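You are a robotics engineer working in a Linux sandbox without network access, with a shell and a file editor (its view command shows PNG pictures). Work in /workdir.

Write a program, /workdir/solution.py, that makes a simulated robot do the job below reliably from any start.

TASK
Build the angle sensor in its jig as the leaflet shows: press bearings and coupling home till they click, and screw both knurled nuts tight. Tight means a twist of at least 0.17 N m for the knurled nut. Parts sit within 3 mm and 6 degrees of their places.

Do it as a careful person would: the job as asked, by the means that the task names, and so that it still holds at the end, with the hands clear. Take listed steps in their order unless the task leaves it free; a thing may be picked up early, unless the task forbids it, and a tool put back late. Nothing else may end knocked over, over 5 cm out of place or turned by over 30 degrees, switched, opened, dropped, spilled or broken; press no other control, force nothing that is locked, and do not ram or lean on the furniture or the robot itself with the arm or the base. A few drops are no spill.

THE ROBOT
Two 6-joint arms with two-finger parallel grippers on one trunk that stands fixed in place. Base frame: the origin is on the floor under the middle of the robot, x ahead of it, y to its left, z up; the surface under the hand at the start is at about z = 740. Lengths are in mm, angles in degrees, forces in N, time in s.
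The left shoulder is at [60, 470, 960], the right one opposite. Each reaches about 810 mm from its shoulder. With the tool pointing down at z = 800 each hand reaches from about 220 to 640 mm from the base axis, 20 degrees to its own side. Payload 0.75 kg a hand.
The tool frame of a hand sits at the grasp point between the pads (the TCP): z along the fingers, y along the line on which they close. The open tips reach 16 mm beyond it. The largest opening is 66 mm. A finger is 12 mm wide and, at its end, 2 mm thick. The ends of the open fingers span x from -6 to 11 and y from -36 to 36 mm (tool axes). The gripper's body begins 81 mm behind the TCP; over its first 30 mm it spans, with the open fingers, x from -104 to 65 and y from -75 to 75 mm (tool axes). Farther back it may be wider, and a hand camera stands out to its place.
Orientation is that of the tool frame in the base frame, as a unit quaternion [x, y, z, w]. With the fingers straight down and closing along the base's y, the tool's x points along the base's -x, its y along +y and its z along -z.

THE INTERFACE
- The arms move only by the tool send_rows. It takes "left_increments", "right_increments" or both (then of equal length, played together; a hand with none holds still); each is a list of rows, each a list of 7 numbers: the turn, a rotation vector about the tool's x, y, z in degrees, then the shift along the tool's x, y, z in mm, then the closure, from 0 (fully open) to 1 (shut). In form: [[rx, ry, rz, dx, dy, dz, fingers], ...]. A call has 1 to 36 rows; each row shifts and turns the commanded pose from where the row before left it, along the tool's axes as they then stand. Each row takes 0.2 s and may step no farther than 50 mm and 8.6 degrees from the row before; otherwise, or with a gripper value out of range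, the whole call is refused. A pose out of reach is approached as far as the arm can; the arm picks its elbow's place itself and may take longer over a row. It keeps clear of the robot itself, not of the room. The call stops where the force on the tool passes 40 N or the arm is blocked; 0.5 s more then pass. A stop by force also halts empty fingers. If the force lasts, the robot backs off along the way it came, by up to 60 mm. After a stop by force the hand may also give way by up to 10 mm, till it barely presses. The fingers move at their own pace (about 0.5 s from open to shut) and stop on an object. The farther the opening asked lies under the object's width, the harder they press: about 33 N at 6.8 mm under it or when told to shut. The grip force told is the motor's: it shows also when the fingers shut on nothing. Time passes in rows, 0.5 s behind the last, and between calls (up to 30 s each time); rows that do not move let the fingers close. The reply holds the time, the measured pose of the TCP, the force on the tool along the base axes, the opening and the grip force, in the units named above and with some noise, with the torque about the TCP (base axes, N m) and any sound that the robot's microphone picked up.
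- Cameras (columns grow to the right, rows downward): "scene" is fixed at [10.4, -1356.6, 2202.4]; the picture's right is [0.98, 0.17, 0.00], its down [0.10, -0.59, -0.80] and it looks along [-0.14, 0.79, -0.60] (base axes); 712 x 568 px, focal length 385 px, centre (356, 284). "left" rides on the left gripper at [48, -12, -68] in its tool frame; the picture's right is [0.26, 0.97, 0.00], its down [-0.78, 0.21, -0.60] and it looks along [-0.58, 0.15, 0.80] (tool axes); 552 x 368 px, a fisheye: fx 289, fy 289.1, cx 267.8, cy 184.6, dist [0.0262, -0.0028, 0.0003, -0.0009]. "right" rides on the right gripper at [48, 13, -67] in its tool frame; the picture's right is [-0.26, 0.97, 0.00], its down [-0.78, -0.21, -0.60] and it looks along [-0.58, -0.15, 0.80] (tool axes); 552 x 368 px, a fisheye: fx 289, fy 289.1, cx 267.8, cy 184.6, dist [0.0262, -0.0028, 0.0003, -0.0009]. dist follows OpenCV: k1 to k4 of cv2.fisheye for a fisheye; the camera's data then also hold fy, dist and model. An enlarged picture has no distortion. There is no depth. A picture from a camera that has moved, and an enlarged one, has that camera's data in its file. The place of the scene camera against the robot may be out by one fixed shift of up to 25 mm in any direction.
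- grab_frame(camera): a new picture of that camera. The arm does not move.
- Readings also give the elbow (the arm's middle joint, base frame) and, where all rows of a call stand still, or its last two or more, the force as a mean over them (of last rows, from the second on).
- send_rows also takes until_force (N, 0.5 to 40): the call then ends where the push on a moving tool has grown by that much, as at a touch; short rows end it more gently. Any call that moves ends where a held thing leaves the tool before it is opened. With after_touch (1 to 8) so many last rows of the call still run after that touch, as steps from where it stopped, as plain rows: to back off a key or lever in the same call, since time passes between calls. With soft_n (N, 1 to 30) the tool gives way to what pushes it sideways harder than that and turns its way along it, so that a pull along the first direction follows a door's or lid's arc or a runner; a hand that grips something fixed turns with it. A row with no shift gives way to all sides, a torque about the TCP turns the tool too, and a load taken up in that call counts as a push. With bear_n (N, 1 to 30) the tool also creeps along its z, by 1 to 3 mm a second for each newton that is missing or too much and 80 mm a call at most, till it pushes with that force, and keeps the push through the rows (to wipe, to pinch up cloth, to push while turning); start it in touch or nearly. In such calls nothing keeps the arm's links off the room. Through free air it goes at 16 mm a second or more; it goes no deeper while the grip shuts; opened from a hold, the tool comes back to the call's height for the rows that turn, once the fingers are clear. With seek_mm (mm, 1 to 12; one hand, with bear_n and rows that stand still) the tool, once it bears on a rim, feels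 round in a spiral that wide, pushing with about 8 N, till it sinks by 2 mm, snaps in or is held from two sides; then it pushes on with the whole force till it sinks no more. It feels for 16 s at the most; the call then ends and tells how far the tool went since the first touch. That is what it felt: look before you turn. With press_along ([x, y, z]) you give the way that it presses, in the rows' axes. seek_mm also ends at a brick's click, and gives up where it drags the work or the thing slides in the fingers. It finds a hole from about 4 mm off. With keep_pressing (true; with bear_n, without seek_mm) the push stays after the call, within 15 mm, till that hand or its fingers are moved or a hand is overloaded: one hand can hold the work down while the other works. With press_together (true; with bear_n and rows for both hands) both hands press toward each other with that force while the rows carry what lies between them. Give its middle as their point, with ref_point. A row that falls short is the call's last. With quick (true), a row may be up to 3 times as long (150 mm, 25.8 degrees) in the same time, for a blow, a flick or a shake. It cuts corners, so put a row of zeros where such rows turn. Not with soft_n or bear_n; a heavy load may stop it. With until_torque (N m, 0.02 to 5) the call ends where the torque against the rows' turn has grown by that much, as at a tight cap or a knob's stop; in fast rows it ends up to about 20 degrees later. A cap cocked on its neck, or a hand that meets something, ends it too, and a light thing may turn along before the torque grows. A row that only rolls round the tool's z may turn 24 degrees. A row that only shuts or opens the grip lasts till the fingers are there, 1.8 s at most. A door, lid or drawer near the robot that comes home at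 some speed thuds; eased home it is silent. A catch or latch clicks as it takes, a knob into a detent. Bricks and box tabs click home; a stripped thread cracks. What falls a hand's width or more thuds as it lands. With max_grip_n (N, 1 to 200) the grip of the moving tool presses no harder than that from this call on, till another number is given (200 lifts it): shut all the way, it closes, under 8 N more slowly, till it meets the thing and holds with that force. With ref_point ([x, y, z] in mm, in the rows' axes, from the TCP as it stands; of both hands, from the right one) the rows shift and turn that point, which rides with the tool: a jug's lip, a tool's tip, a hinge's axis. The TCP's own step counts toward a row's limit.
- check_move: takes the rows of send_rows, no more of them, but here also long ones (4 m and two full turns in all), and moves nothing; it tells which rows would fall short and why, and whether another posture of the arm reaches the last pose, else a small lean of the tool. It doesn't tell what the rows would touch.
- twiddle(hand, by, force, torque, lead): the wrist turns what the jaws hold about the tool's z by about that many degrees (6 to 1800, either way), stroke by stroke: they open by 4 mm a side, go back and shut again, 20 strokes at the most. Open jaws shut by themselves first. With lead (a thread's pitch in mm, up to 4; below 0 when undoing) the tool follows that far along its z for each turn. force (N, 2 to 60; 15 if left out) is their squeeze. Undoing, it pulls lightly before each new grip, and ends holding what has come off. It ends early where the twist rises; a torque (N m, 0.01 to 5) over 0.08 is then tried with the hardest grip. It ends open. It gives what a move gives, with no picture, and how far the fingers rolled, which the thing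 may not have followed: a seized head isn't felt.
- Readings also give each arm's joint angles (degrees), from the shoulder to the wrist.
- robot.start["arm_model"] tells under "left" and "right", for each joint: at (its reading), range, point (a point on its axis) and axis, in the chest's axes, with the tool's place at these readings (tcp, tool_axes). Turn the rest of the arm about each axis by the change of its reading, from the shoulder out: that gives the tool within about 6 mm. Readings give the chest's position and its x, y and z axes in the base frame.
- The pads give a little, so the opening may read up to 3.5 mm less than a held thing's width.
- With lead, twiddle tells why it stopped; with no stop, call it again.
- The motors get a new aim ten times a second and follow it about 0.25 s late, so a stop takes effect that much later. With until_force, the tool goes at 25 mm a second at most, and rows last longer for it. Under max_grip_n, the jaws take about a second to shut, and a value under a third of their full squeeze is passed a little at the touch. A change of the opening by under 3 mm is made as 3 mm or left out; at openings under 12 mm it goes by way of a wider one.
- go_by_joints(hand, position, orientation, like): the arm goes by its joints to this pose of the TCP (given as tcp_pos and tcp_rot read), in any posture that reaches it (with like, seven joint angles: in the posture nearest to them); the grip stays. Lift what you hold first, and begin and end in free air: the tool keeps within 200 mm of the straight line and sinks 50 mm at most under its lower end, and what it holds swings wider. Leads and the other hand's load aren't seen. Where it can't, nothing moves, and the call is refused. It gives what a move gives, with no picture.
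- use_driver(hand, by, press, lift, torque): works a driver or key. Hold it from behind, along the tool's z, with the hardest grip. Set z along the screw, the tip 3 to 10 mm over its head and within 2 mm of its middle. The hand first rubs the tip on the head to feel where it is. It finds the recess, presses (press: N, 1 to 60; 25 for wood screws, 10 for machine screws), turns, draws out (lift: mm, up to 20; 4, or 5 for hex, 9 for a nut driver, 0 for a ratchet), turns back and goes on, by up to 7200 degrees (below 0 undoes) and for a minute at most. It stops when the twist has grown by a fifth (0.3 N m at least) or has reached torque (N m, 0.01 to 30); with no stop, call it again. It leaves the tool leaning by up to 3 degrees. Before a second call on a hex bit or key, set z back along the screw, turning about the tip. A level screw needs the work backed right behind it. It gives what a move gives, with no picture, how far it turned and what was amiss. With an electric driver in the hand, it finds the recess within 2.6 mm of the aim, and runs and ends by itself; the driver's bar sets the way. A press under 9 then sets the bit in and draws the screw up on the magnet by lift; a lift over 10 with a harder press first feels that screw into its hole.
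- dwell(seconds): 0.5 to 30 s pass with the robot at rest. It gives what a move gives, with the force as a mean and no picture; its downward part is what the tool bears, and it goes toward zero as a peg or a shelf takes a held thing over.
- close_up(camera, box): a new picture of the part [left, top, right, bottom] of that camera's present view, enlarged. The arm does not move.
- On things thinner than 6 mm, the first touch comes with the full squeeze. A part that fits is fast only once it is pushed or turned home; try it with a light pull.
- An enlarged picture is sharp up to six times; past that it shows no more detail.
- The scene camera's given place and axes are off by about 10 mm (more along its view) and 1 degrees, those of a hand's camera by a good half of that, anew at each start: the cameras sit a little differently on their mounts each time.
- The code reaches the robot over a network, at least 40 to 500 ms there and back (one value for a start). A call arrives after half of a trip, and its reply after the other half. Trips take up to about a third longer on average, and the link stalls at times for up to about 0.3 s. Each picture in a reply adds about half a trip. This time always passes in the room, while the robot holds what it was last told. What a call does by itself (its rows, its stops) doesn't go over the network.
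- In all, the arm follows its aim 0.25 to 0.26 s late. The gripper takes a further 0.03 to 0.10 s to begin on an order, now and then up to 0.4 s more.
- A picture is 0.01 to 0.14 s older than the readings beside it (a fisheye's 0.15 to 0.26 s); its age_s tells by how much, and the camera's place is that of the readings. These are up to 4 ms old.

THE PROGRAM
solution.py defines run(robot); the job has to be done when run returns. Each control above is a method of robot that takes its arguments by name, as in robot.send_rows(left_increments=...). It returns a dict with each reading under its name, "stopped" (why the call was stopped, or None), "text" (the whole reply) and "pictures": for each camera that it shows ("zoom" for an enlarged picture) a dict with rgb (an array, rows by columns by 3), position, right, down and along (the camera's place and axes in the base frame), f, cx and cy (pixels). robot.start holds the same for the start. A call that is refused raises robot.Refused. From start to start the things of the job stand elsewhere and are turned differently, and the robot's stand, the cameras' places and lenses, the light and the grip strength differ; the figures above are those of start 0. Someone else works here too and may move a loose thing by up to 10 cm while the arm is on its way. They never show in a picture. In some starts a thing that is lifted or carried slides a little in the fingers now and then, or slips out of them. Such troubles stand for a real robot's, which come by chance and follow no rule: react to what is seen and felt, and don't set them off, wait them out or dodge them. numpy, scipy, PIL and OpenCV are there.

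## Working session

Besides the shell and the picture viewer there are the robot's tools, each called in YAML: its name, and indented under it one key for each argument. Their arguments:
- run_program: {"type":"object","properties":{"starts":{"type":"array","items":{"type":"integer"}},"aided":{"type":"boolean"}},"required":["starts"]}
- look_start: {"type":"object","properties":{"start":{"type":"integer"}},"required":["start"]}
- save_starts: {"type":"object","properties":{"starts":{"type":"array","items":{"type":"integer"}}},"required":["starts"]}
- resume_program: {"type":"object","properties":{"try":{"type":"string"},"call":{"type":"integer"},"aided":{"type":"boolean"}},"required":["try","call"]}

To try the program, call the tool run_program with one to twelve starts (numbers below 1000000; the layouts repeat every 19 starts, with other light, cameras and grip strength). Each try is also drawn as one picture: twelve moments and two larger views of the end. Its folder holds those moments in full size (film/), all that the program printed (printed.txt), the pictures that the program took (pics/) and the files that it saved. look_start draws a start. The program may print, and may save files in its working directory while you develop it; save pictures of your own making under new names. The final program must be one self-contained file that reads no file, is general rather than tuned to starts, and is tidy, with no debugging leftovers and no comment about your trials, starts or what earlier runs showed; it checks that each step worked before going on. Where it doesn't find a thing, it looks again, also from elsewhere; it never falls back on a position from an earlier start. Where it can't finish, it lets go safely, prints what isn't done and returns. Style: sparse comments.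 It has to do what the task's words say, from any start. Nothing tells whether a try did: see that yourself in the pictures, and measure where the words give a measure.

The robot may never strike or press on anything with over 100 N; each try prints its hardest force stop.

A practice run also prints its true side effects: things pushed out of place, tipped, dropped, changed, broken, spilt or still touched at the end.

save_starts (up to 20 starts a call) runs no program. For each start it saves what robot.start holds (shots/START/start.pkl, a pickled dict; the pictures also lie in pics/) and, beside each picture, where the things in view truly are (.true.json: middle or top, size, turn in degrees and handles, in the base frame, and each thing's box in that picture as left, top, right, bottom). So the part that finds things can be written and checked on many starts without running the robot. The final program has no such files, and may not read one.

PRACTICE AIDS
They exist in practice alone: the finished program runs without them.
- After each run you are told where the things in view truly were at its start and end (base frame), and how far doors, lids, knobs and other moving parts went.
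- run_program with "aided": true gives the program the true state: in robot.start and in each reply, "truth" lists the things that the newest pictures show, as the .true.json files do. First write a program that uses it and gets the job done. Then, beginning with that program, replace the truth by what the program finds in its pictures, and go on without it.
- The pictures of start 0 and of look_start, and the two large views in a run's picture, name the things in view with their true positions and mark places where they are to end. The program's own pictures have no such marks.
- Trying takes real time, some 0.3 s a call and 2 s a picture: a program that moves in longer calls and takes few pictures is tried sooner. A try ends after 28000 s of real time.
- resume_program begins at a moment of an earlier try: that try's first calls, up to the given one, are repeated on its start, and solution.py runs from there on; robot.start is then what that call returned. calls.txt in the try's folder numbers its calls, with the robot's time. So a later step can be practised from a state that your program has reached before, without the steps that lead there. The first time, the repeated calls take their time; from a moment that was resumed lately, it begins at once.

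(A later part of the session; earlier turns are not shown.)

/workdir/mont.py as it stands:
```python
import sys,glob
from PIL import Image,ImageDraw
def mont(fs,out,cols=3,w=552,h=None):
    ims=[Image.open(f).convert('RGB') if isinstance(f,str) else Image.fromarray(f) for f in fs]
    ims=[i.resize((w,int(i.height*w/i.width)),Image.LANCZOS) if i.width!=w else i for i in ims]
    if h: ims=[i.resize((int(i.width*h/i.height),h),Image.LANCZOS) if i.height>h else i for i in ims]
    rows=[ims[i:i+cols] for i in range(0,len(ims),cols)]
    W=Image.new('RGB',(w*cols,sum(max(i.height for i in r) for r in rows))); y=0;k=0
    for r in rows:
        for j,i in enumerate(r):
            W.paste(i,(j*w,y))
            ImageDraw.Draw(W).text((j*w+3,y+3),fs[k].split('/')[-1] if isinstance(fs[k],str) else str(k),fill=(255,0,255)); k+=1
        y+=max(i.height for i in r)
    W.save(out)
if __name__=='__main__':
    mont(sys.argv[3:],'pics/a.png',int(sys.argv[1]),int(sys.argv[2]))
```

run_program:
  starts: [0]

```text
start 0: the program ran to its end; ended at 58 s after 49 calls; force stops 0; side effects: none; picture: runs/004_start0/film.png
truly, at the start (base frame, mm): red coil middle [402.0, 259.0, 759.0], turned -60.0 degrees; yellow coil middle [421.0, 349.0, 759.0], turned -60.0 degrees; blue coil middle [368.0, 318.0, 759.0], turned -60.0 degrees; red coil middle [490.0, 232.0, 759.0], turned -60.0 degrees; yellow coil middle [437.0, 201.0, 759.0], turned -60.0 degrees; blue coil middle [456.0, 291.0, 759.0], turned -60.0 degrees; sensor rotor middle [543.0, -230.0, 784.0], turned -68.0 degrees; brass collar middle [497.0, -303.0, 751.0], turned -68.0 degrees; bearing bridge middle [635.0, -268.0, 752.0], turned -68.0 degrees; white pillar middle [581.0, -323.0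, 767.0], turned -68.0 degrees; white pillar middle [602.0, -373.0, 767.0], turned -68.0 degrees; knurled nut middle [517.0, -351.0, 753.0], turned -68.0 degrees; ball bearing middle [531.0, 289.0, 750.0], turned -60.0 degrees; knurled nut middle [539.0, -403.0, 753.0], turned -68.0 degrees; shaft coupling middle [475.0, -249.0, 759.0], turned -68.0 degrees; rotor parts holder middle [565.0, -297.0, 748.0], turned -68.0 degrees
truly, at the end (base frame, mm): red coil middle [402.0, 259.0, 759.0], turned -60.0 degrees; red coil middle [490.0, 232.0, 759.0], turned -60.0 degrees; yellow coil middle [437.0, 201.0, 759.0], turned -60.0 degrees; blue coil middle [456.0, 291.0, 759.0], turned -60.0 degrees; sensor rotor middle [543.0, -230.0, 784.0], turned -68.0 degrees; bearing bridge middle [635.0, -268.0, 752.0], turned -68.0 degrees; white pillar middle [581.0, -323.0, 767.0], turned -68.0 degrees; white pillar middle [602.0, -373.0, 767.0], turned -68.0 degrees; knurled nut middle [517.0, -351.0, 753.0], turned -68.0 degrees; knurled nut middle [539.0, -403.0, 753.0], turned -68.0 degrees; shaft coupling middle [475.0, -249.0, 759.0], turned -68.0 degrees; stator plate middle [540.0, 0.0, 784.0], turned -90.0 degrees; coil holder middle [452.0, 289.0, 743.0], turned -60.0 degrees; rotor parts holder middle [565.0, -297.0, 748.0], turned -68.0 degrees; leaflet middle [798.0, 129.0, 873.0], turned -78.0 degrees
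left t 2.8 cmd [400. 120. 900.] err [ 2.4 -1.1  4.3] rot [-0.92 -0.46  0.11] F [1.8, 0.0, 1.4] w 65.9 0.1 None real 1.1
right t 7.4 cmd [ 400. -100.  960.] err [-0.1 -0.3  2.8] rot [-0.21 -0.57  0.1 ] F [-3.3, -2.4, 1.1] w 65.9 0.0 None real 1.7
left t 9.4 cmd [400. 120. 900.] err [ 1.6 -0.4  2.4] rot [-0.69 -0.34  0.11] F [-0.2, -0.3, 1.1] w 25.9 0.2 None real 0.8
left t 13.9 cmd [400. 120. 900.] err [-0.1 -1.   3.6] rot [-0.49 -0.   -0.  ] F [-2.7, 2.6, 0.1] w 25.9 0.0 None real 1.9
left t 16.4 cmd [400. 120. 900.] err [-0.5 -0.2  3.9] rot [-0.16 -0.   -0.  ] F [-1.8, 2.1, -0.8] w 65.9 0.0 None real 0.9
right t 19.4 cmd [ 400. -250.  960.] err [ -3.    1.7 -10.1] rot [-0.53  0.94  0.1 ] F [0.2, 0.8, -3.4] w 65.9 0.1 None real 1.3
left t 22.6 cmd [480.  60. 900.] err [-1.9  1.8  3.7] rot [-0.03  0.52 -0.04] F [-4.0, 3.6, 0.2] w 65.9 0.1 None real 1.5
left t 24.8 cmd [520.  20. 860.] err [0.4 1.5 5.1] rot [-0.41 -0.02 -0.12] F [-0.2, -0.9, 1.2] w 65.9 0.0 None real 0.8
left t 26.9 cmd [540.   0. 845.] err [0.7 1.6 2.8] rot [-0.26  0.07 -0.06] F [-4.6, 5.1, -0.8] w 65.9 0.1 None real 0.8
left t 29.8 cmd [490.   0. 850.] err [ -2.3   3.6 -18.5] rot [1.43 1.13 0.07] F [-1.1, 1.5, -1.2] w 65.9 0.2 None real 1.1
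left t 33.8 cmd [540.  40. 860.] err [-0.3 -2.2  3.6] rot [-0.17 -0.02 -0.31] F [-5.5, 4.8, -0.6] w 65.9 0.3 None real 1.7
left t 36.9 cmd [470.  70. 830.] err [ -2.5   1.6 -17. ] rot [0.93 1.55 0.11] F [4.1, -3.5, -2.5] w 65.9 0.0 None real 1.3
left t 39.6 cmd [400. 200. 900.] err [ 2.2 -3.  -7.1] rot [ 0.25  0.89 -0.05] F [2.5, -2.6, 0.1] w 65.9 0.0 None real 0.9
right t 42.9 cmd [480. -60. 900.] err [-0.5 -0.7  0.5] rot [-0.07 -0.4  -0.15] F [-3.7, -4.3, 0.3] w 65.9 0.0 None real 1.3
right t 45.2 cmd [520. -20. 860.] err [-0.4  0.2 -1. ] rot [-0.47  0.21 -0.28] F [-3.8, -3.0, 1.0] w 65.9 0.0 None real 0.9
right t 47.2 cmd [540.   0. 845.] err [ 0.2  1.  -0.8] rot [-0.25  0.06 -0.37] F [-5.6, -5.5, 1.1] w 65.9 0.0 None real 0.7
right t 50.1 cmd [490.   0. 850.] err [  0.   -4.6 -20.3] rot [-1.63  0.9  -0.14] F [-1.0, -1.3, -1.5] w 65.9 0.1 None real 1.0
right t 54.1 cmd [540. -40. 860.] err [-0.5  1.1  0.5] rot [-0.01 -0.31  0.21] F [-3.6, -3.1, 0.4] w 65.9 0.0 None real 1.6
right t 57.2 cmd [470. -70. 830.] err [ -1.5  -3.2 -16.6] rot [-1.63  1.26 -0.  ] F [3.9, 3.4, -2.3] w 65.9 0.1 None real 1.1
```

```bash
cd /workdir; python3 mont.py 3 552 $(ls runs/004_start0/pics/*.png | grep -v 000_ | head -6)
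```

```text
(no output)
```

View /workdir/pics/a.png

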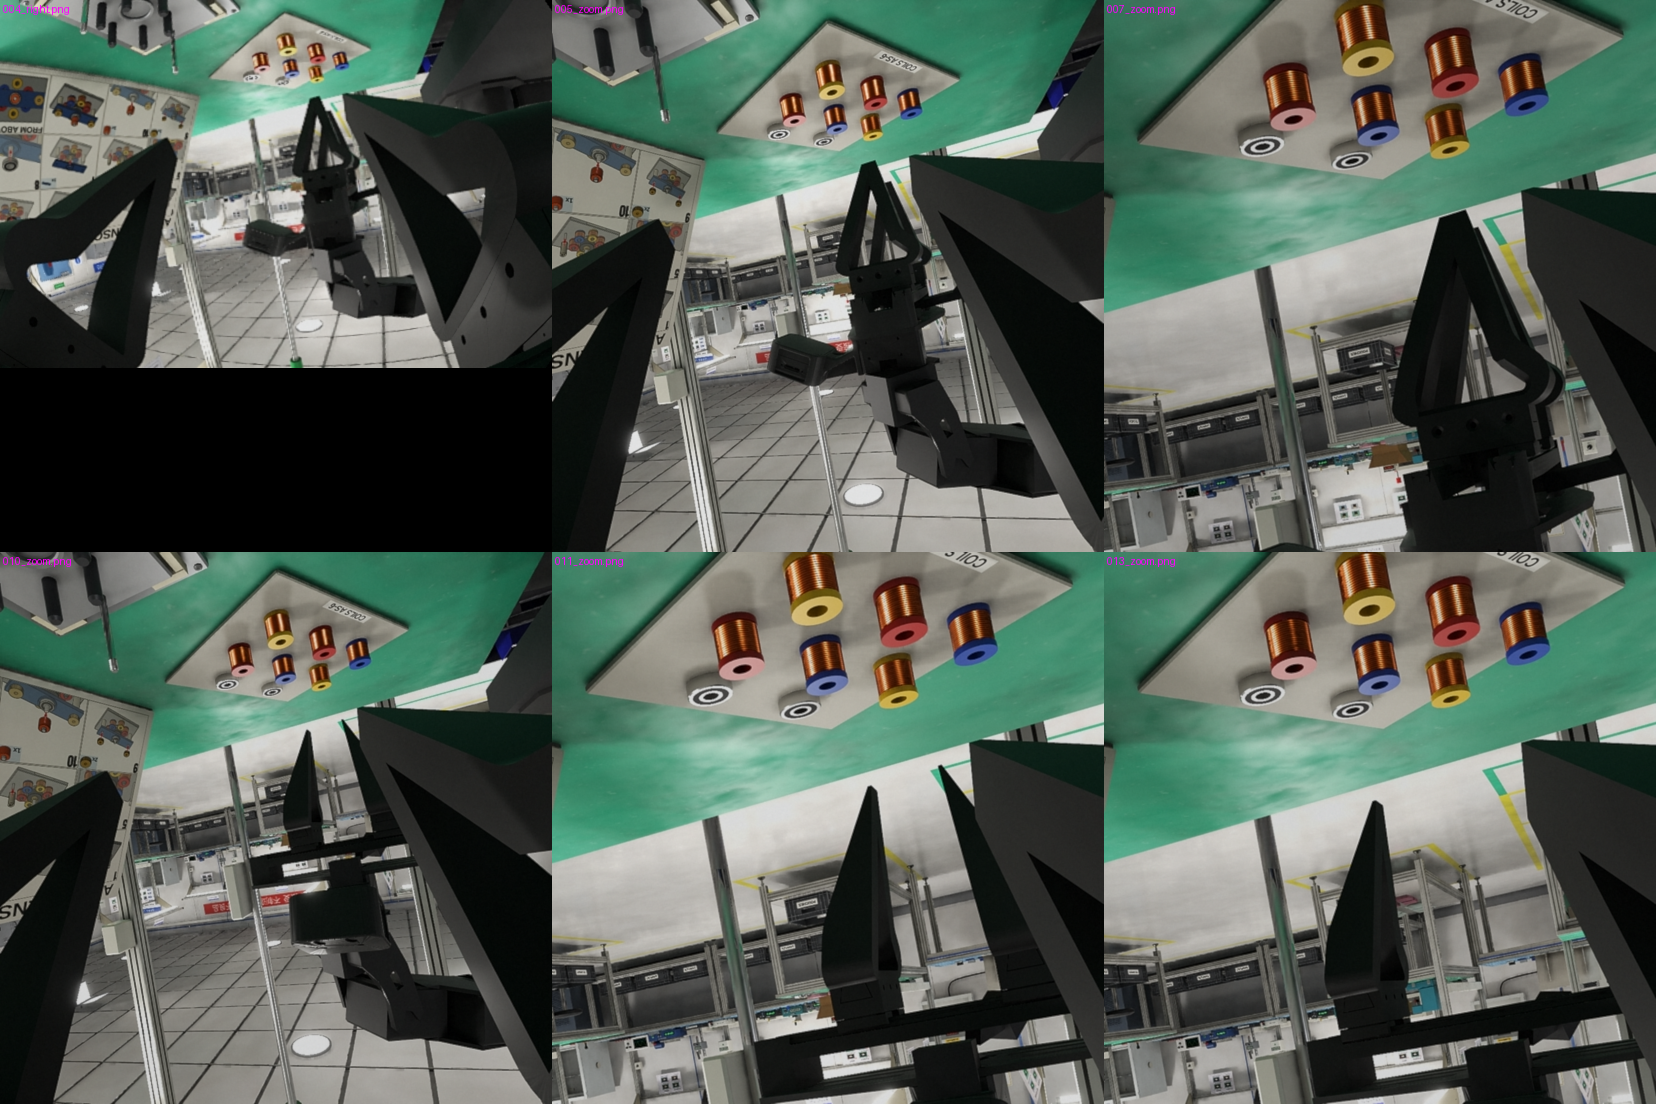

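```bash
cd /workdir; python3 mont.py 3 552 $(ls runs/004_start0/pics/*_left.png | grep -v 000_ ) $(ls runs/004_start0/pics/*.png | grep -v 000_ | tail -12 | grep zoom)
```

```text
(no output)
```

View /workdir/pics/a.png

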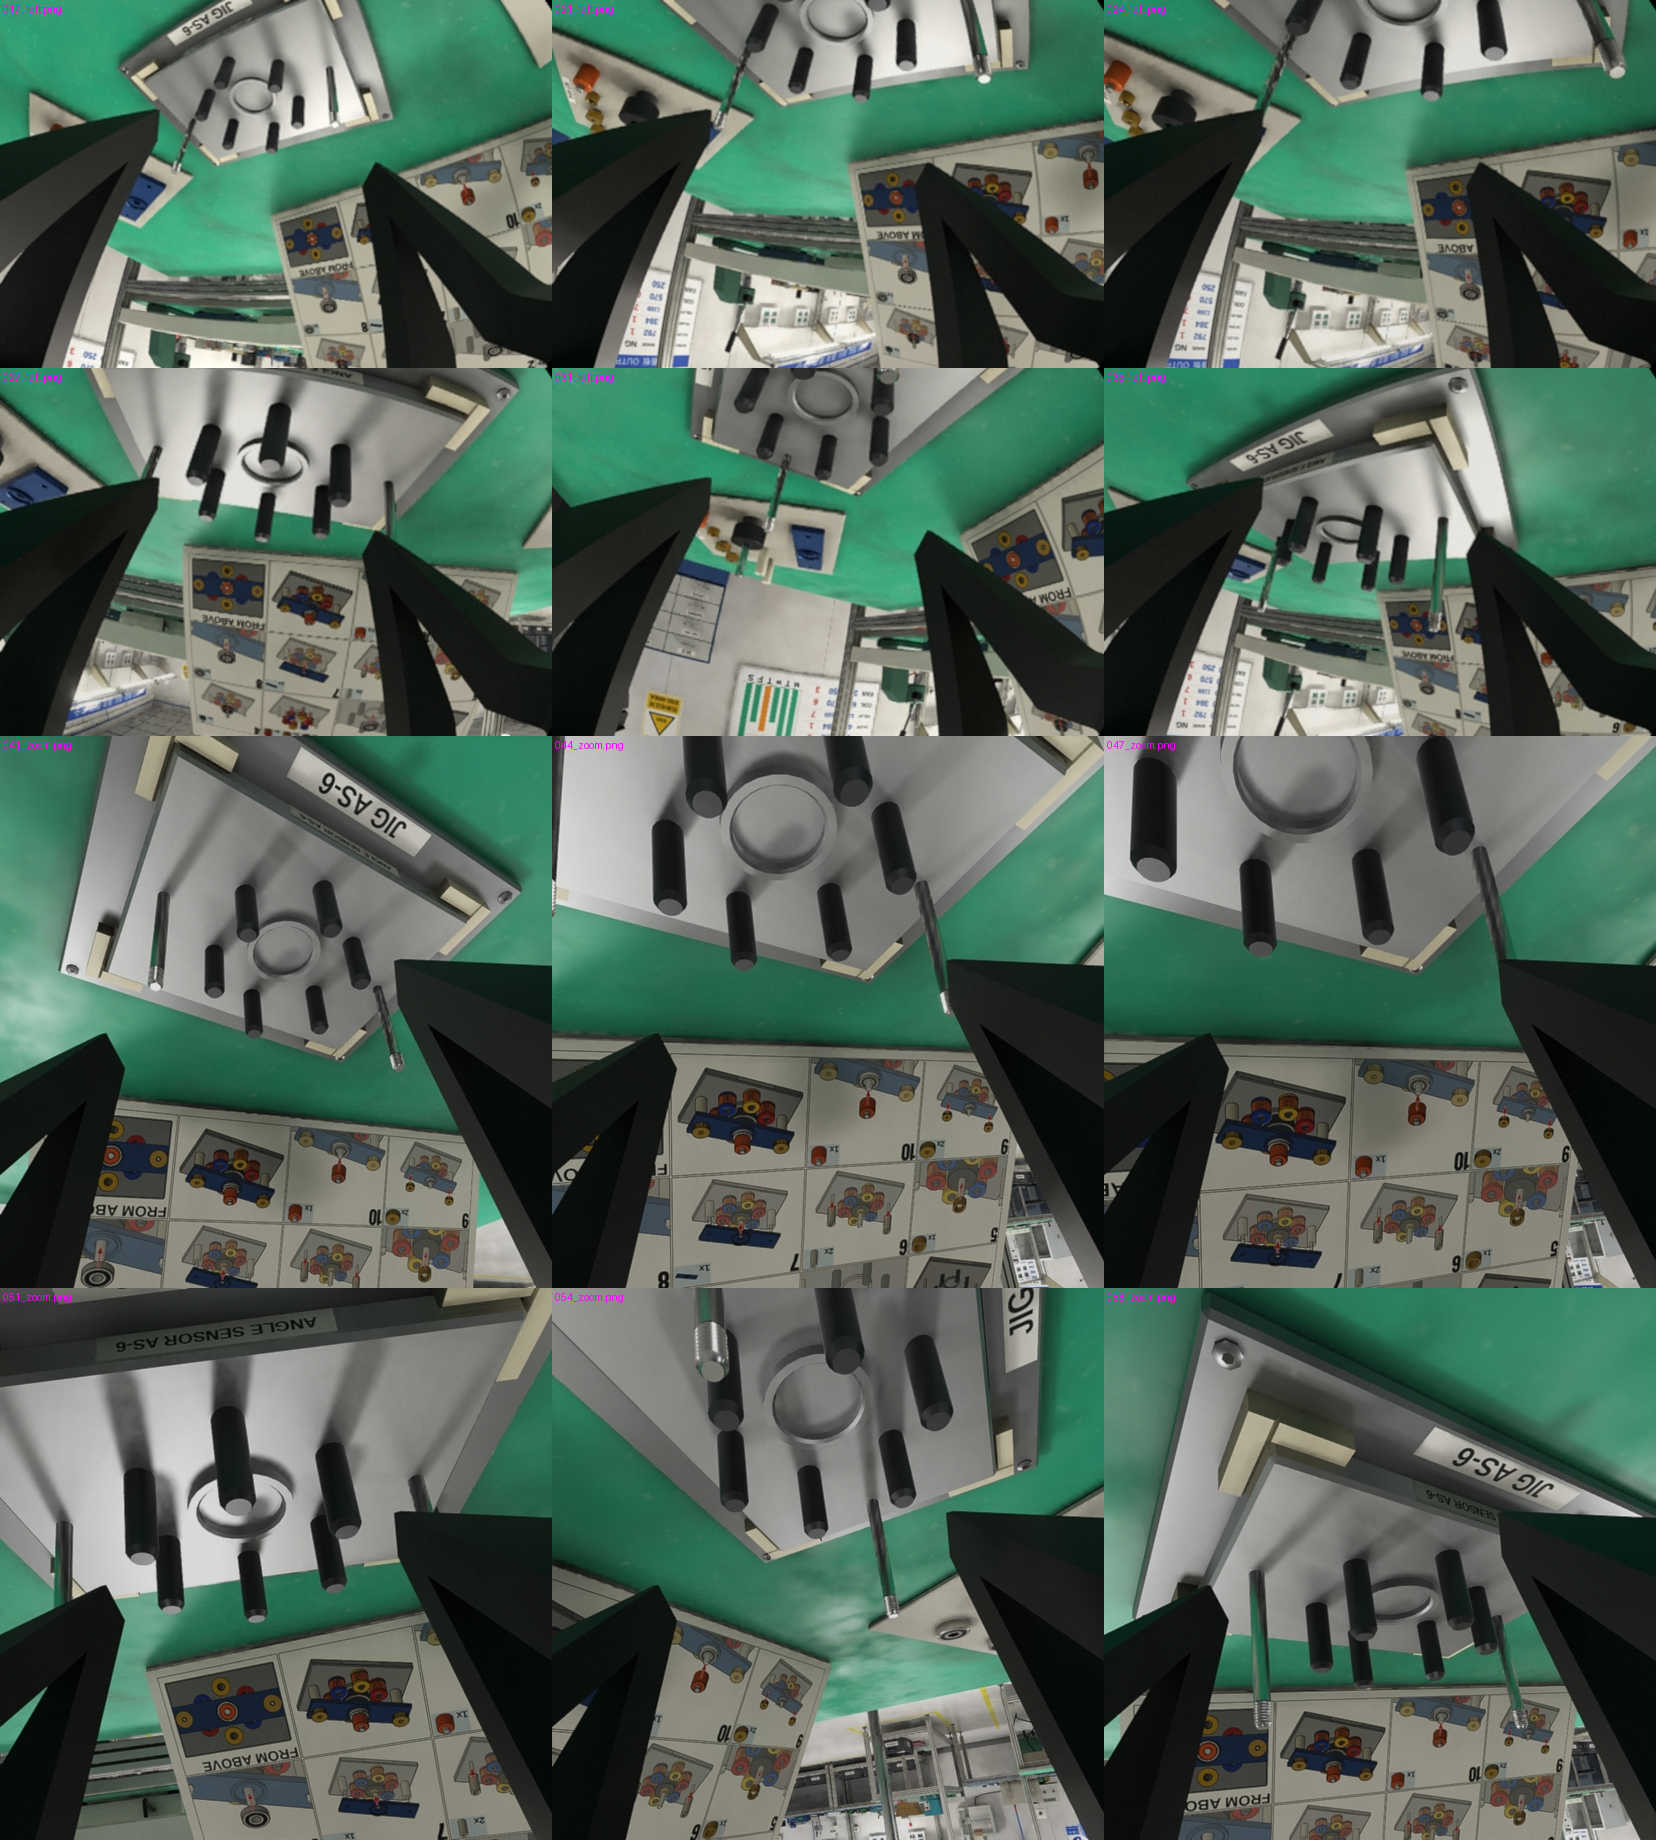

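```bash
cd /workdir; cat > vis.py <<'EOF'
import cv2
import numpy as np
from scipy.spatial.transform import Rotation as Rot


def rot(v):
    return cv2.Rodrigues(np.asarray(v, float))[0]


def rotvec(R):
    return Rot.from_matrix(R).as_rotvec()


def pose(p=(0, 0, 0), R=None):
    T = np.eye(4)
    T[:3, 3] = p
    if R is not None:
        T[:3, :3] = R
    return T


def inv(T):
    return pose(-T[:3, :3].T @ T[:3, 3], T[:3, :3].T)


def apply(T, P):
    return np.asarray(P, float) @ T[:3, :3].T + T[:3, 3]


def yawed(p, yaw):
    return pose(p, rot([0, 0, np.radians(yaw)]))


def twist(x, centre):
    """Shift x[:3] (mm) and turn x[3:] (degrees) about a centre."""
    R = rot(np.radians(x[3:]))
    return pose(centre - R @ centre + x[:3], R)


def untwist(T, centre):
    return np.r_[apply(T, centre) - centre, np.degrees(rotvec(T[:3, :3]))]


class View:
    """One picture and its lens."""

    def __init__(self, pic):
        self.rgb = pic['rgb']
        self.img = cv2.GaussianBlur(self.rgb.astype(np.float32), (0, 0), 0.7)
        self.h, self.w = self.rgb.shape[:2]
        self.f, self.c = pic['f'], np.array([pic['cx'], pic['cy']]) - 0.5
        self.dist = pic.get('dist') if pic.get('model') == 'fisheye' else None
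        axes = np.array([pic['right'], pic['down'], pic['along']], float).T
        self.read = pose(pic['position'], Rot.from_matrix(axes).as_matrix())

    def bend(self, a):
        k, b = self.dist, a * a
        return a * (1 + b * (k[0] + b * (k[1] + b * (k[2] + b * k[3]))))

    def project(self, P):
        if self.dist is None:
            return self.c + self.f * P[..., :2] / np.maximum(P[..., 2:], 1e-3)
        r = np.maximum(np.hypot(P[..., 0], P[..., 1]), 1e-9)
        a = np.minimum(np.arctan2(r, P[..., 2]), 1.5)
        return self.c + (self.f * self.bend(a) / r)[..., None] * P[..., :2]

    def rays(self, uv):
        d = (np.asarray(uv, float) - self.c) / self.f
        r = np.maximum(np.linalg.norm(d, axis=-1), 1e-9)
        a = np.arctan(r) if self.dist is None else r.copy()
        if self.dist is not None:
            for _ in range(6):
                a += r - self.bend(a)
        return np.concatenate([d * (np.sin(a) / r)[..., None], np.cos(a)[..., None]], -1)

    def inside(self, uv, margin=2):
        return ((uv >= margin) & (uv <= np.array([self.w, self.h]) - 1 - margin)).all(-1)

    def sample(self, uv):
        uv = np.asarray(uv, np.float32)
        flat = uv.reshape(len(uv), -1, 2)
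        out = cv2.remap(self.img, flat, None, cv2.INTER_LINEAR, borderMode=cv2.BORDER_REPLICATE)
        return out.reshape(uv.shape[:-1] + (3,))
EOF
cat > ba0.py <<'EOF'
from vis import *
import pickle,json
from scipy.optimize import least_squares
np.set_printoptions(precision=2,suppress=True,linewidth=160)
def load(f):
    d=json.load(open(f.replace('.png','.json'))); d['rgb']=cv2.imread(f)[...,::-1].copy(); return View(d)
if __name__=='__main__':
  D='runs/004_start0/pics/'
  def geo(p):
    rp,zp,ys,bx,by,sx,sy,zt=p
    g={f'p{a}':[540+rp*np.cos(np.radians(a)),rp*np.sin(np.radians(a)),zp] for a in range(0,360,60)}
    g['s-']=[540,-ys,819];g['s+']=[540,ys,819]
    for i,a in ((1,'f'),(-1,'n')):
        for j,b in ((1,'+'),(-1,'-')):
            g['b'+a+b]=[540+i*bx,j*by,748]; g['h'+a+b]=[540+i*sx,j*sy,750]; g['c'+a+b]=[540+i*56,j*78,zt]
    return g
  obs={'041':(0,736,{'p240':(248,934),'p180':(329,930),'p300':(214,990),'p0':(253,1029),'p60':(319,1026),'p120':(361,982),'s-':(155,986),'s+':(397,1066),'bf-':(60,973),'bn+':(521,889),'hf-':(72,969),'hn+':(505,897),'cn-':(179,756),'cn+':(466,922)}),
   '044':(552,736,{'p240':(706,804),'p180':(853,792),'p300':(670,906),'p0':(743,964),'p60':(839,956),'p120':(902,886),'hf+':(872,975)}),
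   '051':(0,1288,{'p180':(238,1507),'p240':(142,1559),'p120':(346,1532),'p300':(171,1609),'p0':(255,1618),'p60':(334,1587)}),
   '054':(552,1288,{'p180':(845,1361),'p120':(937,1419),'p60':(903,1500),'p0':(815,1533),'p300':(734,1505),'p240':(725,1418),'s-':(712,1370),'s+':(893,1614),'hn+':(1023,1466),'hf+':(767,1556)}),
   '056':(1104,1288,{'cn-':(1274,1463),'bn-':(1209,1321),'hn-':(1227,1354),'p240':(1362,1637),'p180':(1453,1624),'p300':(1321,1670),'p0':(1362,1686),'p60':(1435,1678),'s-':(1263,1727),'s+':(1520,1731)})}
  import glob
  V={k:load(glob.glob(D+'0[45]*_zoom.png')[0].rsplit('/',1)[0]+'/'+f) for k,f in zip(obs,[sorted(x.split('/')[-1] for x in glob.glob(D+'*_zoom.png'))[-6:][i] for i in (0,1,3,4,5)])}
  def res(x):
    g=geo(x[:8]); out=[]
    for i,(k,(ox,oy,o)) in enumerate(obs.items()):
        T=twist(x[8+6*i:14+6*i],V[k].read[:3,3])@V[k].read
        out.append((V[k].project(apply(inv(T),[g[n] for n in o]))-(np.array(list(o.values()))-[ox,oy])).ravel())
    return np.concatenate(out)
  r=least_squares(res,np.r_[36,786,65,80,100,72,92,756,np.zeros(30)],loss='soft_l1')
  print(r.x[:8]); print(r.x[8:].reshape(-1,6)); print(r.fun)
EOF
python3 ba0.py
```

```text
[ 36.23 788.88  65.03  77.78 100.    72.7   94.86 760.12]
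[[-10.43   0.77  12.04   0.66  -2.44  -0.63]
 [-10.02   3.38   8.43   0.14  -2.34  -0.82]
 [ -8.25   5.83   9.04   0.72  -1.59   0.38]
 [-74.05  34.71 132.89 -22.36  -2.33 -19.28]
 [ -9.26   0.41  14.55   0.15  -0.34   0.28]]
[ -0.22   0.28   0.76  -0.31   0.68  -0.01   0.66   1.    -0.73  -0.02  -1.79  -0.61   0.77   0.23   0.04  -0.06   1.01  -2.22  -0.51   1.68  -0.39   0.99
   2.11  -0.04  -1.66  -0.62  -0.56  -0.18  -0.73   0.29   0.27   0.92  -0.65  -0.03   0.92  -0.82   0.86  -1.96   0.2   -0.51  -0.68   4.47   0.17   0.29
  -0.05  -0.26  -0.17  -0.34  -0.32   0.26   0.49  -0.35  -0.07   0.39  33.28  46.3  -51.35  57.08 -67.6   11.52 -38.68 -41.87  22.31 -76.69  81.98 -39.19
  -1.57   1.62   0.4  -47.51  -0.51  -1.42  72.33  17.78  -0.42   0.44   0.22  -1.14  -0.14   2.82   0.97  -1.92   5.51   0.63  -0.12  -0.29   0.15   1.11
  -1.72   0.72  -1.12  -0.44   0.24  -2.88]
```

```bash
cd /workdir; cat >> vis.py <<'EOF'


class Shape:
    """A rigid thing made of upright turned bodies and boxes, with the edges that a camera sees on it."""

    def __init__(self):
        self.points, self.tangents, self.steps = [], [], []
        self.flanks, self.cones, self.hulls = [], [], []

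    def circle(self, r, z, at=(0, 0)):
        n = 24 if r < 7 else 48
        a = np.arange(n) * 2 * np.pi / n
        c, s = np.cos(a), np.sin(a)
        self.points.append(np.c_[at[0] + r * c, at[1] + r * s, np.full(n, z)])
        self.tangents.append(np.c_[-s, c, 0 * a])
        self.steps.append(np.full(n, 2 * np.pi * r / n))
        return self

    def line(self, a, b, n=None):
        a, b = np.array(a, float), np.array(b, float)
        size = np.linalg.norm(b - a)
        n = n or max(3, int(size / 3))
        self.points.append(a + (np.arange(n)[:, None] + 0.5) / n * (b - a))
        self.tangents.append(np.tile((b - a) / size, (n, 1)))
        self.steps.append(np.full(n, size / n))
        return self

    def turned(self, profile, at=(0, 0), rims=None):
        for (r0, z0), (r1, z1) in zip(profile, profile[1:]):
            if z1 > z0:
                self.cones.append((*at, r0, z0, r1, z1))
                if z1 - z0 > 2.5 and abs(r1 - r0) < 0.2 * (z1 - z0):
                    self.flanks.append((*at, r0, z0, r1, z1))
        for i, (r, z) in enumerate(profile):
            if rims is None or i in rims:
                self.circle(r, z, at)
        return self

    def box(self, low, high, edges=True):
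        (x0, y0, z0), (x1, y1, z1) = low, high
        self.hulls.append(np.c_[np.r_[np.eye(3), -np.eye(3)], np.r_[-np.array(high), low]])
        corners = [(x0, y0), (x1, y0), (x1, y1), (x0, y1)]
        for a, b in zip(corners, corners[1:] + corners[:1]) if edges else ():
            self.line((*a, z1), (*b, z1)).line((*a, z0), (*b, z0))
        return self

    def edges(self, eye):
        """Points, tangents and spacings of all edges, with the outlines seen from eye."""
        P, D, S = list(self.points), list(self.tangents), list(self.steps)
        for x, y, r0, z0, r1, z1 in self.flanks:
            n = max(3, int((z1 - z0) / 1.5 + 0.3))
            t = (np.arange(n)[:, None] + 0.5) / n
            far = max(np.hypot(eye[0] - x, eye[1] - y), r0 + 1e-3)
            for side in (-1, 1):
                a = np.arctan2(eye[1] - y, eye[0] - x) + side * np.arccos(r0 / far)
                low, high = (np.array([x + r * np.cos(a), y + r * np.sin(a), z]) for r, z in ((r0, z0), (r1, z1)))
                P.append(low + t * (high - low))
                D.append(np.tile((high - low) / np.linalg.norm(high - low), (n, 1)))
                S.append(np.full(n, (z1 - z0) / n))
        return np.concatenate(P), np.concatenate(D), np.concatenate(S)

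    def hides(self, eye, P, slack=-0.15):
        """Whether the shape, grown by slack, lies between eye and each point."""
        d = P - eye
        hit = np.zeros(len(P), bool)
        for H in self.hulls:
            k = d @ H[:, :3].T
            t = -(H[:, :3] @ eye + H[:, 3] - slack) / np.where(np.abs(k) < 1e-9, 1e-9, k)
            hit |= np.where(k < 0, t, 0).max(1).clip(0) < np.where(k >= 0, t, 1).min(1).clip(None, 1)
        if self.cones:
            x, y, r0, z0, r1, z1 = np.array(self.cones).T[:, :, None]
            dz = np.where(np.abs(d[:, 2]) < 1e-6, 1e-6, d[:, 2])
            ta, tb = (z0 - slack - eye[2]) / dz, (z1 + slack - eye[2]) / dz
            t0, t1 = np.minimum(ta, tb).clip(0), np.maximum(ta, tb).clip(None, 1)
            ex, ey, slope = eye[0] - x, eye[1] - y, (r1 - r0) / (z1 - z0)
            re, rd = r0 + slack + slope * (eye[2] - z0), slope * dz
            a = d[:, 0] ** 2 + d[:, 1] ** 2 - rd ** 2
            b = ex * d[:, 0] + ey * d[:, 1] - re * rd
            c = ex ** 2 + ey ** 2 - re ** 2
            mid = np.clip(-b / np.maximum(a, 1e-9), t0, np.maximum(t0, t1))
            gap = np.min([a * t * t + 2 * b * t + c for t in (t0, t1, mid)], 0)
            hit |= ((t0 < t1) & (gap < 0)).any(0)
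        return hit


def hidden(eye, P, things, slack):
    out = np.zeros(len(P), bool)
    for shape, T in things:
        B = inv(T)
        out |= shape.hides(apply(B, eye), apply(B, P), slack)
    return out


def seen_edges(view, things, blockers, spacing=3.0):
    """Visible edge points of things, in the camera's frame, with picture normals and weights."""
    eye, found = np.zeros(3), []
    for shape, T in things:
        P, D, S = shape.edges(inv(T)[:3, 3])
        found.append((apply(T, P), D @ T[:3, :3].T, S))
    P, D, S = map(np.concatenate, zip(*found))
    uv = view.project(P)
    index = np.flatnonzero(view.inside(uv, 4) & (P[:, 2] > 5))
    index = index[~hidden(eye, P[index], things, -0.15)]
    index = index[~hidden(eye, P[index], blockers, 0.8)]
    P, uv = P[index], uv[index]
    along = (view.project(P + 0.01 * D[index]) - uv) * 100
    size = np.maximum(np.linalg.norm(along, axis=1), 1e-9)
    normal = np.c_[along[:, 1], -along[:, 0]] / size[:, None]
    return P, uv, normal, np.minimum(1, size * S[index] / spacing), index


def edge_profiles(view, uv, normal, reach):
    """Contrast across each edge point at whole-pixel offsets from -reach to reach."""
    across = np.arange(-reach - 1, reach + 2)[None, :, None, None] * normal[:, None, None]
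    along = np.array([-1.5, 0, 1.5])[None, None, :, None] * (normal[:, ::-1] * [-1, 1])[:, None, None]
    patch = view.sample(uv[:, None, None] + across + along)
    line = patch.mean(2)
    step = np.linalg.norm(line[:, 2:] - line[:, :-2], axis=-1)
    skew = np.linalg.norm(patch[:, 1:-1, 2] - patch[:, 1:-1, 0], axis=-1) / 1.5
    return step, skew, line[:, 1:-1].mean(-1)


def edge_peaks(view, uv, normal, reach, count=4):
    """Offsets and strengths (0 to 1) of the clearest edges across each point."""
    g, skew, light = edge_profiles(view, uv, normal, reach + 1)
    a, b, c = g[:, :-2], g[:, 1:-1], g[:, 2:]
    clear = np.maximum(b - 1.5 * skew[:, 1:-1], 0) / (8 + 0.15 * light[:, 1:-1])
    strength = np.where((b > a) & (b >= c), clear ** 2 / (1 + clear ** 2), 0)
    offset = np.arange(-reach, reach + 1) + 0.5 * (a - c) / np.minimum(a - 2 * b + c, -1e-6)
    best = np.argsort(-strength, 1)[:, :count]
    return np.take_along_axis(offset, best, 1).clip(-99, 99), np.take_along_axis(strength, best, 1)


def soft_match(shift, offset, strength, sigma):
    """Residual and weight of each edge point, shared among the edges near it."""
    r = offset - shift[:, None]
    w = strength * np.exp(-0.5 * (r / sigma) ** 2)
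    total = w.sum(1)
    return (w * r).sum(1) / np.maximum(total, 1e-9), total / (total + 0.15)


def fit(views, things, T, spread, centre, blockers=(), reach=8, prior=None):
    """Refines T, the pose of things in the camera's frame, on the pictures' edges.

    spread is the doubt of the prior pose in mm and degrees along the things' axes, about centre.
    Returns the pose, the share of edges that were found, and the doubt that is left."""
    prior = T if prior is None else prior
    spread = np.asarray(spread, float)
    W = np.diag(spread ** -2.0) if spread.ndim == 1 else np.linalg.inv(spread)
    centre = np.asarray(centre, float)
    share, H = 0.0, W
    for span in [reach] + [r for r in (10, 5) if r < reach] + [3]:
        rows = []
        for view in views:
            P, uv, normal, weight, _ = seen_edges(view, [(s, T @ B) for s, B in things], blockers)
            if len(P):
                local = apply(inv(T), P)
                J = np.stack([((view.project(apply(T @ twist(x, centre), local)) - uv) * normal).sum(1) * 100
                              for x in np.eye(6) / 100], 1)
                rows.append((J, weight, *edge_peaks(view, uv, normal, span)))
        if not rows:
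            break
        J, weight, offset, strength = map(np.concatenate, zip(*rows))
        x, x0 = np.zeros(6), untwist(inv(T) @ prior, centre)
        for sigma in np.geomspace(span / 2, max(0.7, span / 5), 8):
            r, w = soft_match(J @ x, offset, strength, sigma)
            gain = w * weight / (6 * sigma ** 2)
            H = J.T @ (J * gain[:, None]) + W
            x += np.linalg.solve(H, J.T @ (gain * r) + W @ (x0 - x))
        T = T @ twist(x, centre)
        share = (w * weight).sum() / (weight.sum() + 10)
    return T, share, np.sqrt(np.diag(np.linalg.inv(H)))


def swing(view, things, T, blockers=(), reach=40, keep=3):
    """The likeliest poses that a turn of the camera by up to reach pixels would give."""
    P, uv, normal, weight, _ = seen_edges(view, [(s, T @ B) for s, B in things], blockers)
    if len(P) < 20:
        return [T]
    pick = np.random.default_rng(0).choice(len(P), 400, p=weight / weight.sum())
    P, normal = P[pick], normal[pick]
    gx, gy = (cv2.Sobel(view.img, -1, *d, scale=0.25) for d in ((1, 0), (0, 1)))
    floor = 8 + 0.15 * view.img.mean(2)
    maps = []
    for a in np.arange(8) * np.pi / 8:
        c, s = np.cos(a), np.sin(a)
        clear = (np.linalg.norm(gx * c + gy * s, axis=2) - 1.5 * np.linalg.norm(gy * c - gx * s, axis=2)).clip(0) / floor
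        m = cv2.GaussianBlur(cv2.dilate((clear ** 2 / (1 + clear ** 2)).astype(np.float32), np.ones((3, 3))), (0, 0), 1.2)
        maps.append(np.pad(m - cv2.blur(m, (25, 25)), 1))
    maps = np.array(maps)
    way = np.round(np.arctan2(normal[:, 1], normal[:, 0]) / np.pi * 8).astype(int) % 8
    grid = np.arange(-reach, reach + 1, 2.0) / view.f
    turns = Rot.from_rotvec([(a, b, 0) for a in grid for b in grid]).as_matrix()
    at = np.rint(view.project(np.einsum('kij,nj->kni', turns, P))).astype(int) + 1
    score = maps[way, at[..., 1].clip(0, view.h + 1), at[..., 0].clip(0, view.w + 1)].sum(1)
    score = score.reshape(len(grid), -1).astype(np.float32)
    peaks = np.flatnonzero(score == cv2.dilate(score, np.ones((5, 5))))
    return [pose(R=turns[i]) @ T for i in peaks[np.argsort(-score.ravel()[peaks])[:keep]]]
EOF
cat > dbg.py <<'EOF'
from vis import *
import json,pickle,glob
np.set_printoptions(precision=2,suppress=True,linewidth=170)
def load(f):
    d=json.load(open(f.replace('.png','.json'))); d['rgb']=cv2.imread(f)[...,::-1].copy(); v=View(d); v.name=f; return v
def overlay(view,things,blockers=(),scale=2,color=(255,0,255),img=None,gamma=1):
    if img is None:
        img=cv2.resize(view.rgb,None,fx=scale,fy=scale,interpolation=cv2.INTER_CUBIC)
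        if gamma!=1: img=(255*(img/255.)**gamma).astype(np.uint8)
    if not things: return img
    P,uv,n,w,_=seen_edges(view,things,blockers)
    for p in (uv+.5)*scale-.5: cv2.circle(img,tuple(np.rint(p*16).astype(int)),12,color,-1,cv2.LINE_AA,4)
    return img
def save(ims,cols=2,name='pics/a.png'):
    h=max(i.shape[0] for i in ims);w=max(i.shape[1] for i in ims)
    rows=(len(ims)+cols-1)//cols
    W=np.zeros((h*rows,w*cols,3),np.uint8)
    for k,i in enumerate(ims): W[k//cols*h:k//cols*h+i.shape[0],k%cols*w:k%cols*w+i.shape[1]]=i
    cv2.imwrite(name,W[...,::-1])
def calib(make,p0,groups,Ts,blockers=None,spans=(6,4,3,3),centre=np.zeros(3),sp=None,posesp=None):
    """make(p)->things; groups: list of lists of views; Ts: pose of things in camera frame"""
    keys=list(p0); p=np.array([p0[k] for k in keys],float); n=len(p); m=len(groups); Ts=list(Ts); pin=p.copy(); T0=list(Ts)
    mk=lambda p:make(dict(zip(keys,p)))
    for span in spans:
        th=mk(p); ths=[mk(p+.001*e) for e in np.eye(n)]; rows=[]
        for gi,(g,T) in enumerate(zip(groups,Ts)):
            def pts(th): return np.concatenate([apply(T@B,s.edges(inv(T@B)[:3,3])[0]) for s,B in th])
            PP=[pts(t) for t in ths]; N=len(pts(th))
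            for v in g:
                P,uv,nm,w,idx=seen_edges(v,[(s,T@B) for s,B in th],blockers[gi] if blockers else ())
                if not len(P): continue
                J=np.zeros((len(P),n+6*m)); loc=apply(inv(T),P)
                for k in range(n):
                    if len(PP[k])==N: J[:,k]=((v.project(PP[k][idx])-uv)*nm).sum(1)*1000
                for k,x in enumerate(np.eye(6)/100): J[:,n+6*gi+k]=((v.project(apply(T@twist(x,centre),loc))-uv)*nm).sum(1)*100
                rows.append((J,w,*edge_peaks(v,uv,nm,span)))
        J,wt,off,st=map(np.concatenate,zip(*rows)); x=np.zeros(n+6*m)
        W=np.diag(np.r_[[1/(sp or {}).get(k,3)**2 for k in keys],np.tile(1/np.array(posesp if posesp is not None else [30.]*6)**2,m)])
        x0=np.r_[pin-p,np.concatenate([untwist(inv(T)@t0,centre) for T,t0 in zip(Ts,T0)])]
        for sg in np.geomspace(span/2,max(.7,span/5),10):
            r,w=soft_match(J@x,off,st,sg); gain=w*wt/(6*sg**2)
            H=J.T@(J*gain[:,None])+W; x+=np.linalg.solve(H,J.T@(gain*r)+W@(x0-x))
        p=p+x[:n]; Ts=[T@twist(x[n+6*i:n+6*i+6],centre) for i,T in enumerate(Ts)]
    sd=np.sqrt(np.diag(np.linalg.inv(H)))
    print(' '.join(f'{k}={v:.2f}({s:.2f})' for k,v,s in zip(keys,p,sd)),'share %.2f rms %.2f'%((w*wt).sum()/wt.sum(),np.sqrt((w*wt*r*r).sum()/(w*wt).sum())))
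    return dict(zip(keys,p)),Ts
EOF
cat > c1.py <<'EOF'
from dbg import *
def make(p):
    s=Shape()
    s.box((-p['bx'],-p['by'],p['zt']),(p['bx'],p['by'],p['zb']))
    s.box((-p['px'],-p['py'],p['zb']),(p['px'],p['py'],760))
    for a in np.radians(np.arange(0,360,60)):
        s.turned([(p['pr'],760),(p['pr'],p['pz']-p['pc']),(p['pt'],p['pz'])],(p['R']*np.cos(a),p['R']*np.sin(a)))
    for y in(-65,65): s.turned([(p['sr'],760),(p['sr'],p['sz']-1.5),(p['st'],p['sz'])],(0,y),rims=(0,2))
    s.turned([(p['ro'],760),(p['ro'],p['rz'])]).circle(p['ri'],p['rz'])
    return [(s,np.eye(4))]
p=dict(bx=78,by=100,zt=740,zb=748,px=56,py=78,pr=5,pz=789,pc=2,pt=3.3,R=36,sr=3,sz=819,st=2,ro=18,ri=15.5,rz=764)
fs=sorted(glob.glob('runs/004_start0/pics/*.png'))[-24:]
G=[[load(fs[i]),load(fs[i+1])] for i in range(0,24,2)]
J=pose((540,0,0)); c=np.array([0,0,770.]); Ts=[]
for g in G:
    T0=inv(g[0].read)@J
    R=[fit(g[:1],make(p),T,[8,8,8,3,3,3],c,reach=12) for T in swing(g[0],make(p),T0)]
    T,sh,sd=max(R,key=lambda r:r[1]); print([round(r[1],2) for r in R],end=' ')
    T,sh,sd=fit(g,make(p),T,[8,8,8,3,3,3],c,reach=8)
    Ts.append(T); print(sh,sd,untwist(J@inv(T)@inv(g[0].read),g[0].read[:3,3]))
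p,Ts=calib(make,p,G,Ts,centre=c)
p,Ts=calib(make,p,G,Ts,centre=c)
pickle.dump((p,Ts),open('c1.pkl','wb'))
save([overlay(G[i][1],[(s,Ts[i]@B) for s,B in make(p)],scale=1.5) for i in (6,9,10,11)])
EOF
time python3 c1.py
```

```text
[np.float64(0.58), np.float64(0.25), np.float64(0.2)] 0.5694665600317852 [0.06 0.05 0.11 0.06 0.08 0.05] [ 2.17 -3.12 -8.96 -0.5  -0.37  1.62]
[np.float64(0.56), np.float64(0.38), np.float64(0.12)] 0.5042038955503223 [0.08 0.06 0.11 0.06 0.06 0.05] [ 5.1  -5.83 -9.16 -1.13 -0.37  1.22]
[np.float64(0.51), np.float64(0.16), np.float64(0.27)] 0.4950804089602771 [0.06 0.04 0.09 0.07 0.07 0.08] [  5.14  -4.93 -10.31  -1.45  -0.7    0.92]
[np.float64(0.48), np.float64(0.3), np.float64(0.21)] 0.4270563394656471 [0.08 0.03 0.07 0.06 0.08 0.05] [ 6.88 -1.83 -9.19 -0.73 -1.3   1.32]
[np.float64(0.54), np.float64(0.54), np.float64(0.27)] 0.49993711453909145 [0.03 0.1  0.1  0.05 0.06 0.04] [ 1.41 -7.96 -8.7  -0.58  0.77  1.19]
[np.float64(0.46), np.float64(0.3), np.float64(0.15)] 0.4194161731873951 [0.08 0.05 0.08 0.07 0.1  0.05] [ 7.36 -4.86 -3.52 -0.25  1.22  0.65]
[np.float64(0.58), np.float64(0.58), np.float64(0.37)] 0.5704594563510635 [0.07 0.05 0.13 0.07 0.08 0.05] [-8.04  1.41 11.5   0.45 -1.97 -0.44]
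[np.float64(0.56), np.float64(0.56), np.float64(0.56)] 0.513598103844432 [0.09 0.06 0.11 0.06 0.06 0.06] [-9.11  0.63  9.35  0.99 -1.87 -0.38]
[np.float64(0.54), np.float64(0.29), np.float64(0.1)] 0.5113265373351995 [0.08 0.05 0.1  0.07 0.08 0.09] [-9.31  0.18  8.37  1.25 -2.2  -0.21]
[np.float64(0.5), np.float64(0.5), np.float64(0.16)] 0.4562722597942706 [0.09 0.03 0.08 0.05 0.07 0.05] [-9.44  6.3   9.88  0.69 -1.81  0.18]
[np.float64(0.56), np.float64(0.56), np.float64(0.27)] 0.5433575139245549 [0.04 0.11 0.12 0.05 0.06 0.04] [-6.62 -3.93  8.48  0.32 -1.48 -1.13]
[np.float64(0.47), np.float64(0.3), np.float64(0.22)] 0.49385993864732186 [0.09 0.05 0.09 0.07 0.1  0.05] [-10.26   0.27   9.01   0.84  -2.07   0.08]
bx=77.50(0.05) by=99.87(0.05) zt=738.94(0.12) zb=748.07(0.05) px=55.40(0.04) py=77.78(0.05) pr=4.91(0.01) pz=790.44(0.04) pc=2.31(0.04) pt=3.50(0.02) R=36.53(0.02) sr=2.78(0.02) sz=820.16(0.08) st=2.00(0.04) ro=15.93(0.04) ri=15.84(0.04) rz=762.50(0.05) share 0.64 rms 0.42
bx=77.50(0.05) by=99.88(0.05) zt=738.93(0.12) zb=748.07(0.05) px=55.40(0.04) py=77.78(0.05) pr=4.91(0.01) pz=790.44(0.04) pc=2.31(0.04) pt=3.50(0.02) R=36.53(0.02) sr=2.78(0.02) sz=820.16(0.08) st=2.00(0.04) ro=15.93(0.04) ri=15.84(0.04) rz=762.50(0.05) share 0.64 rms 0.42
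real	0m8.388s
user	0m9.860s
sys	0m0.389s
```

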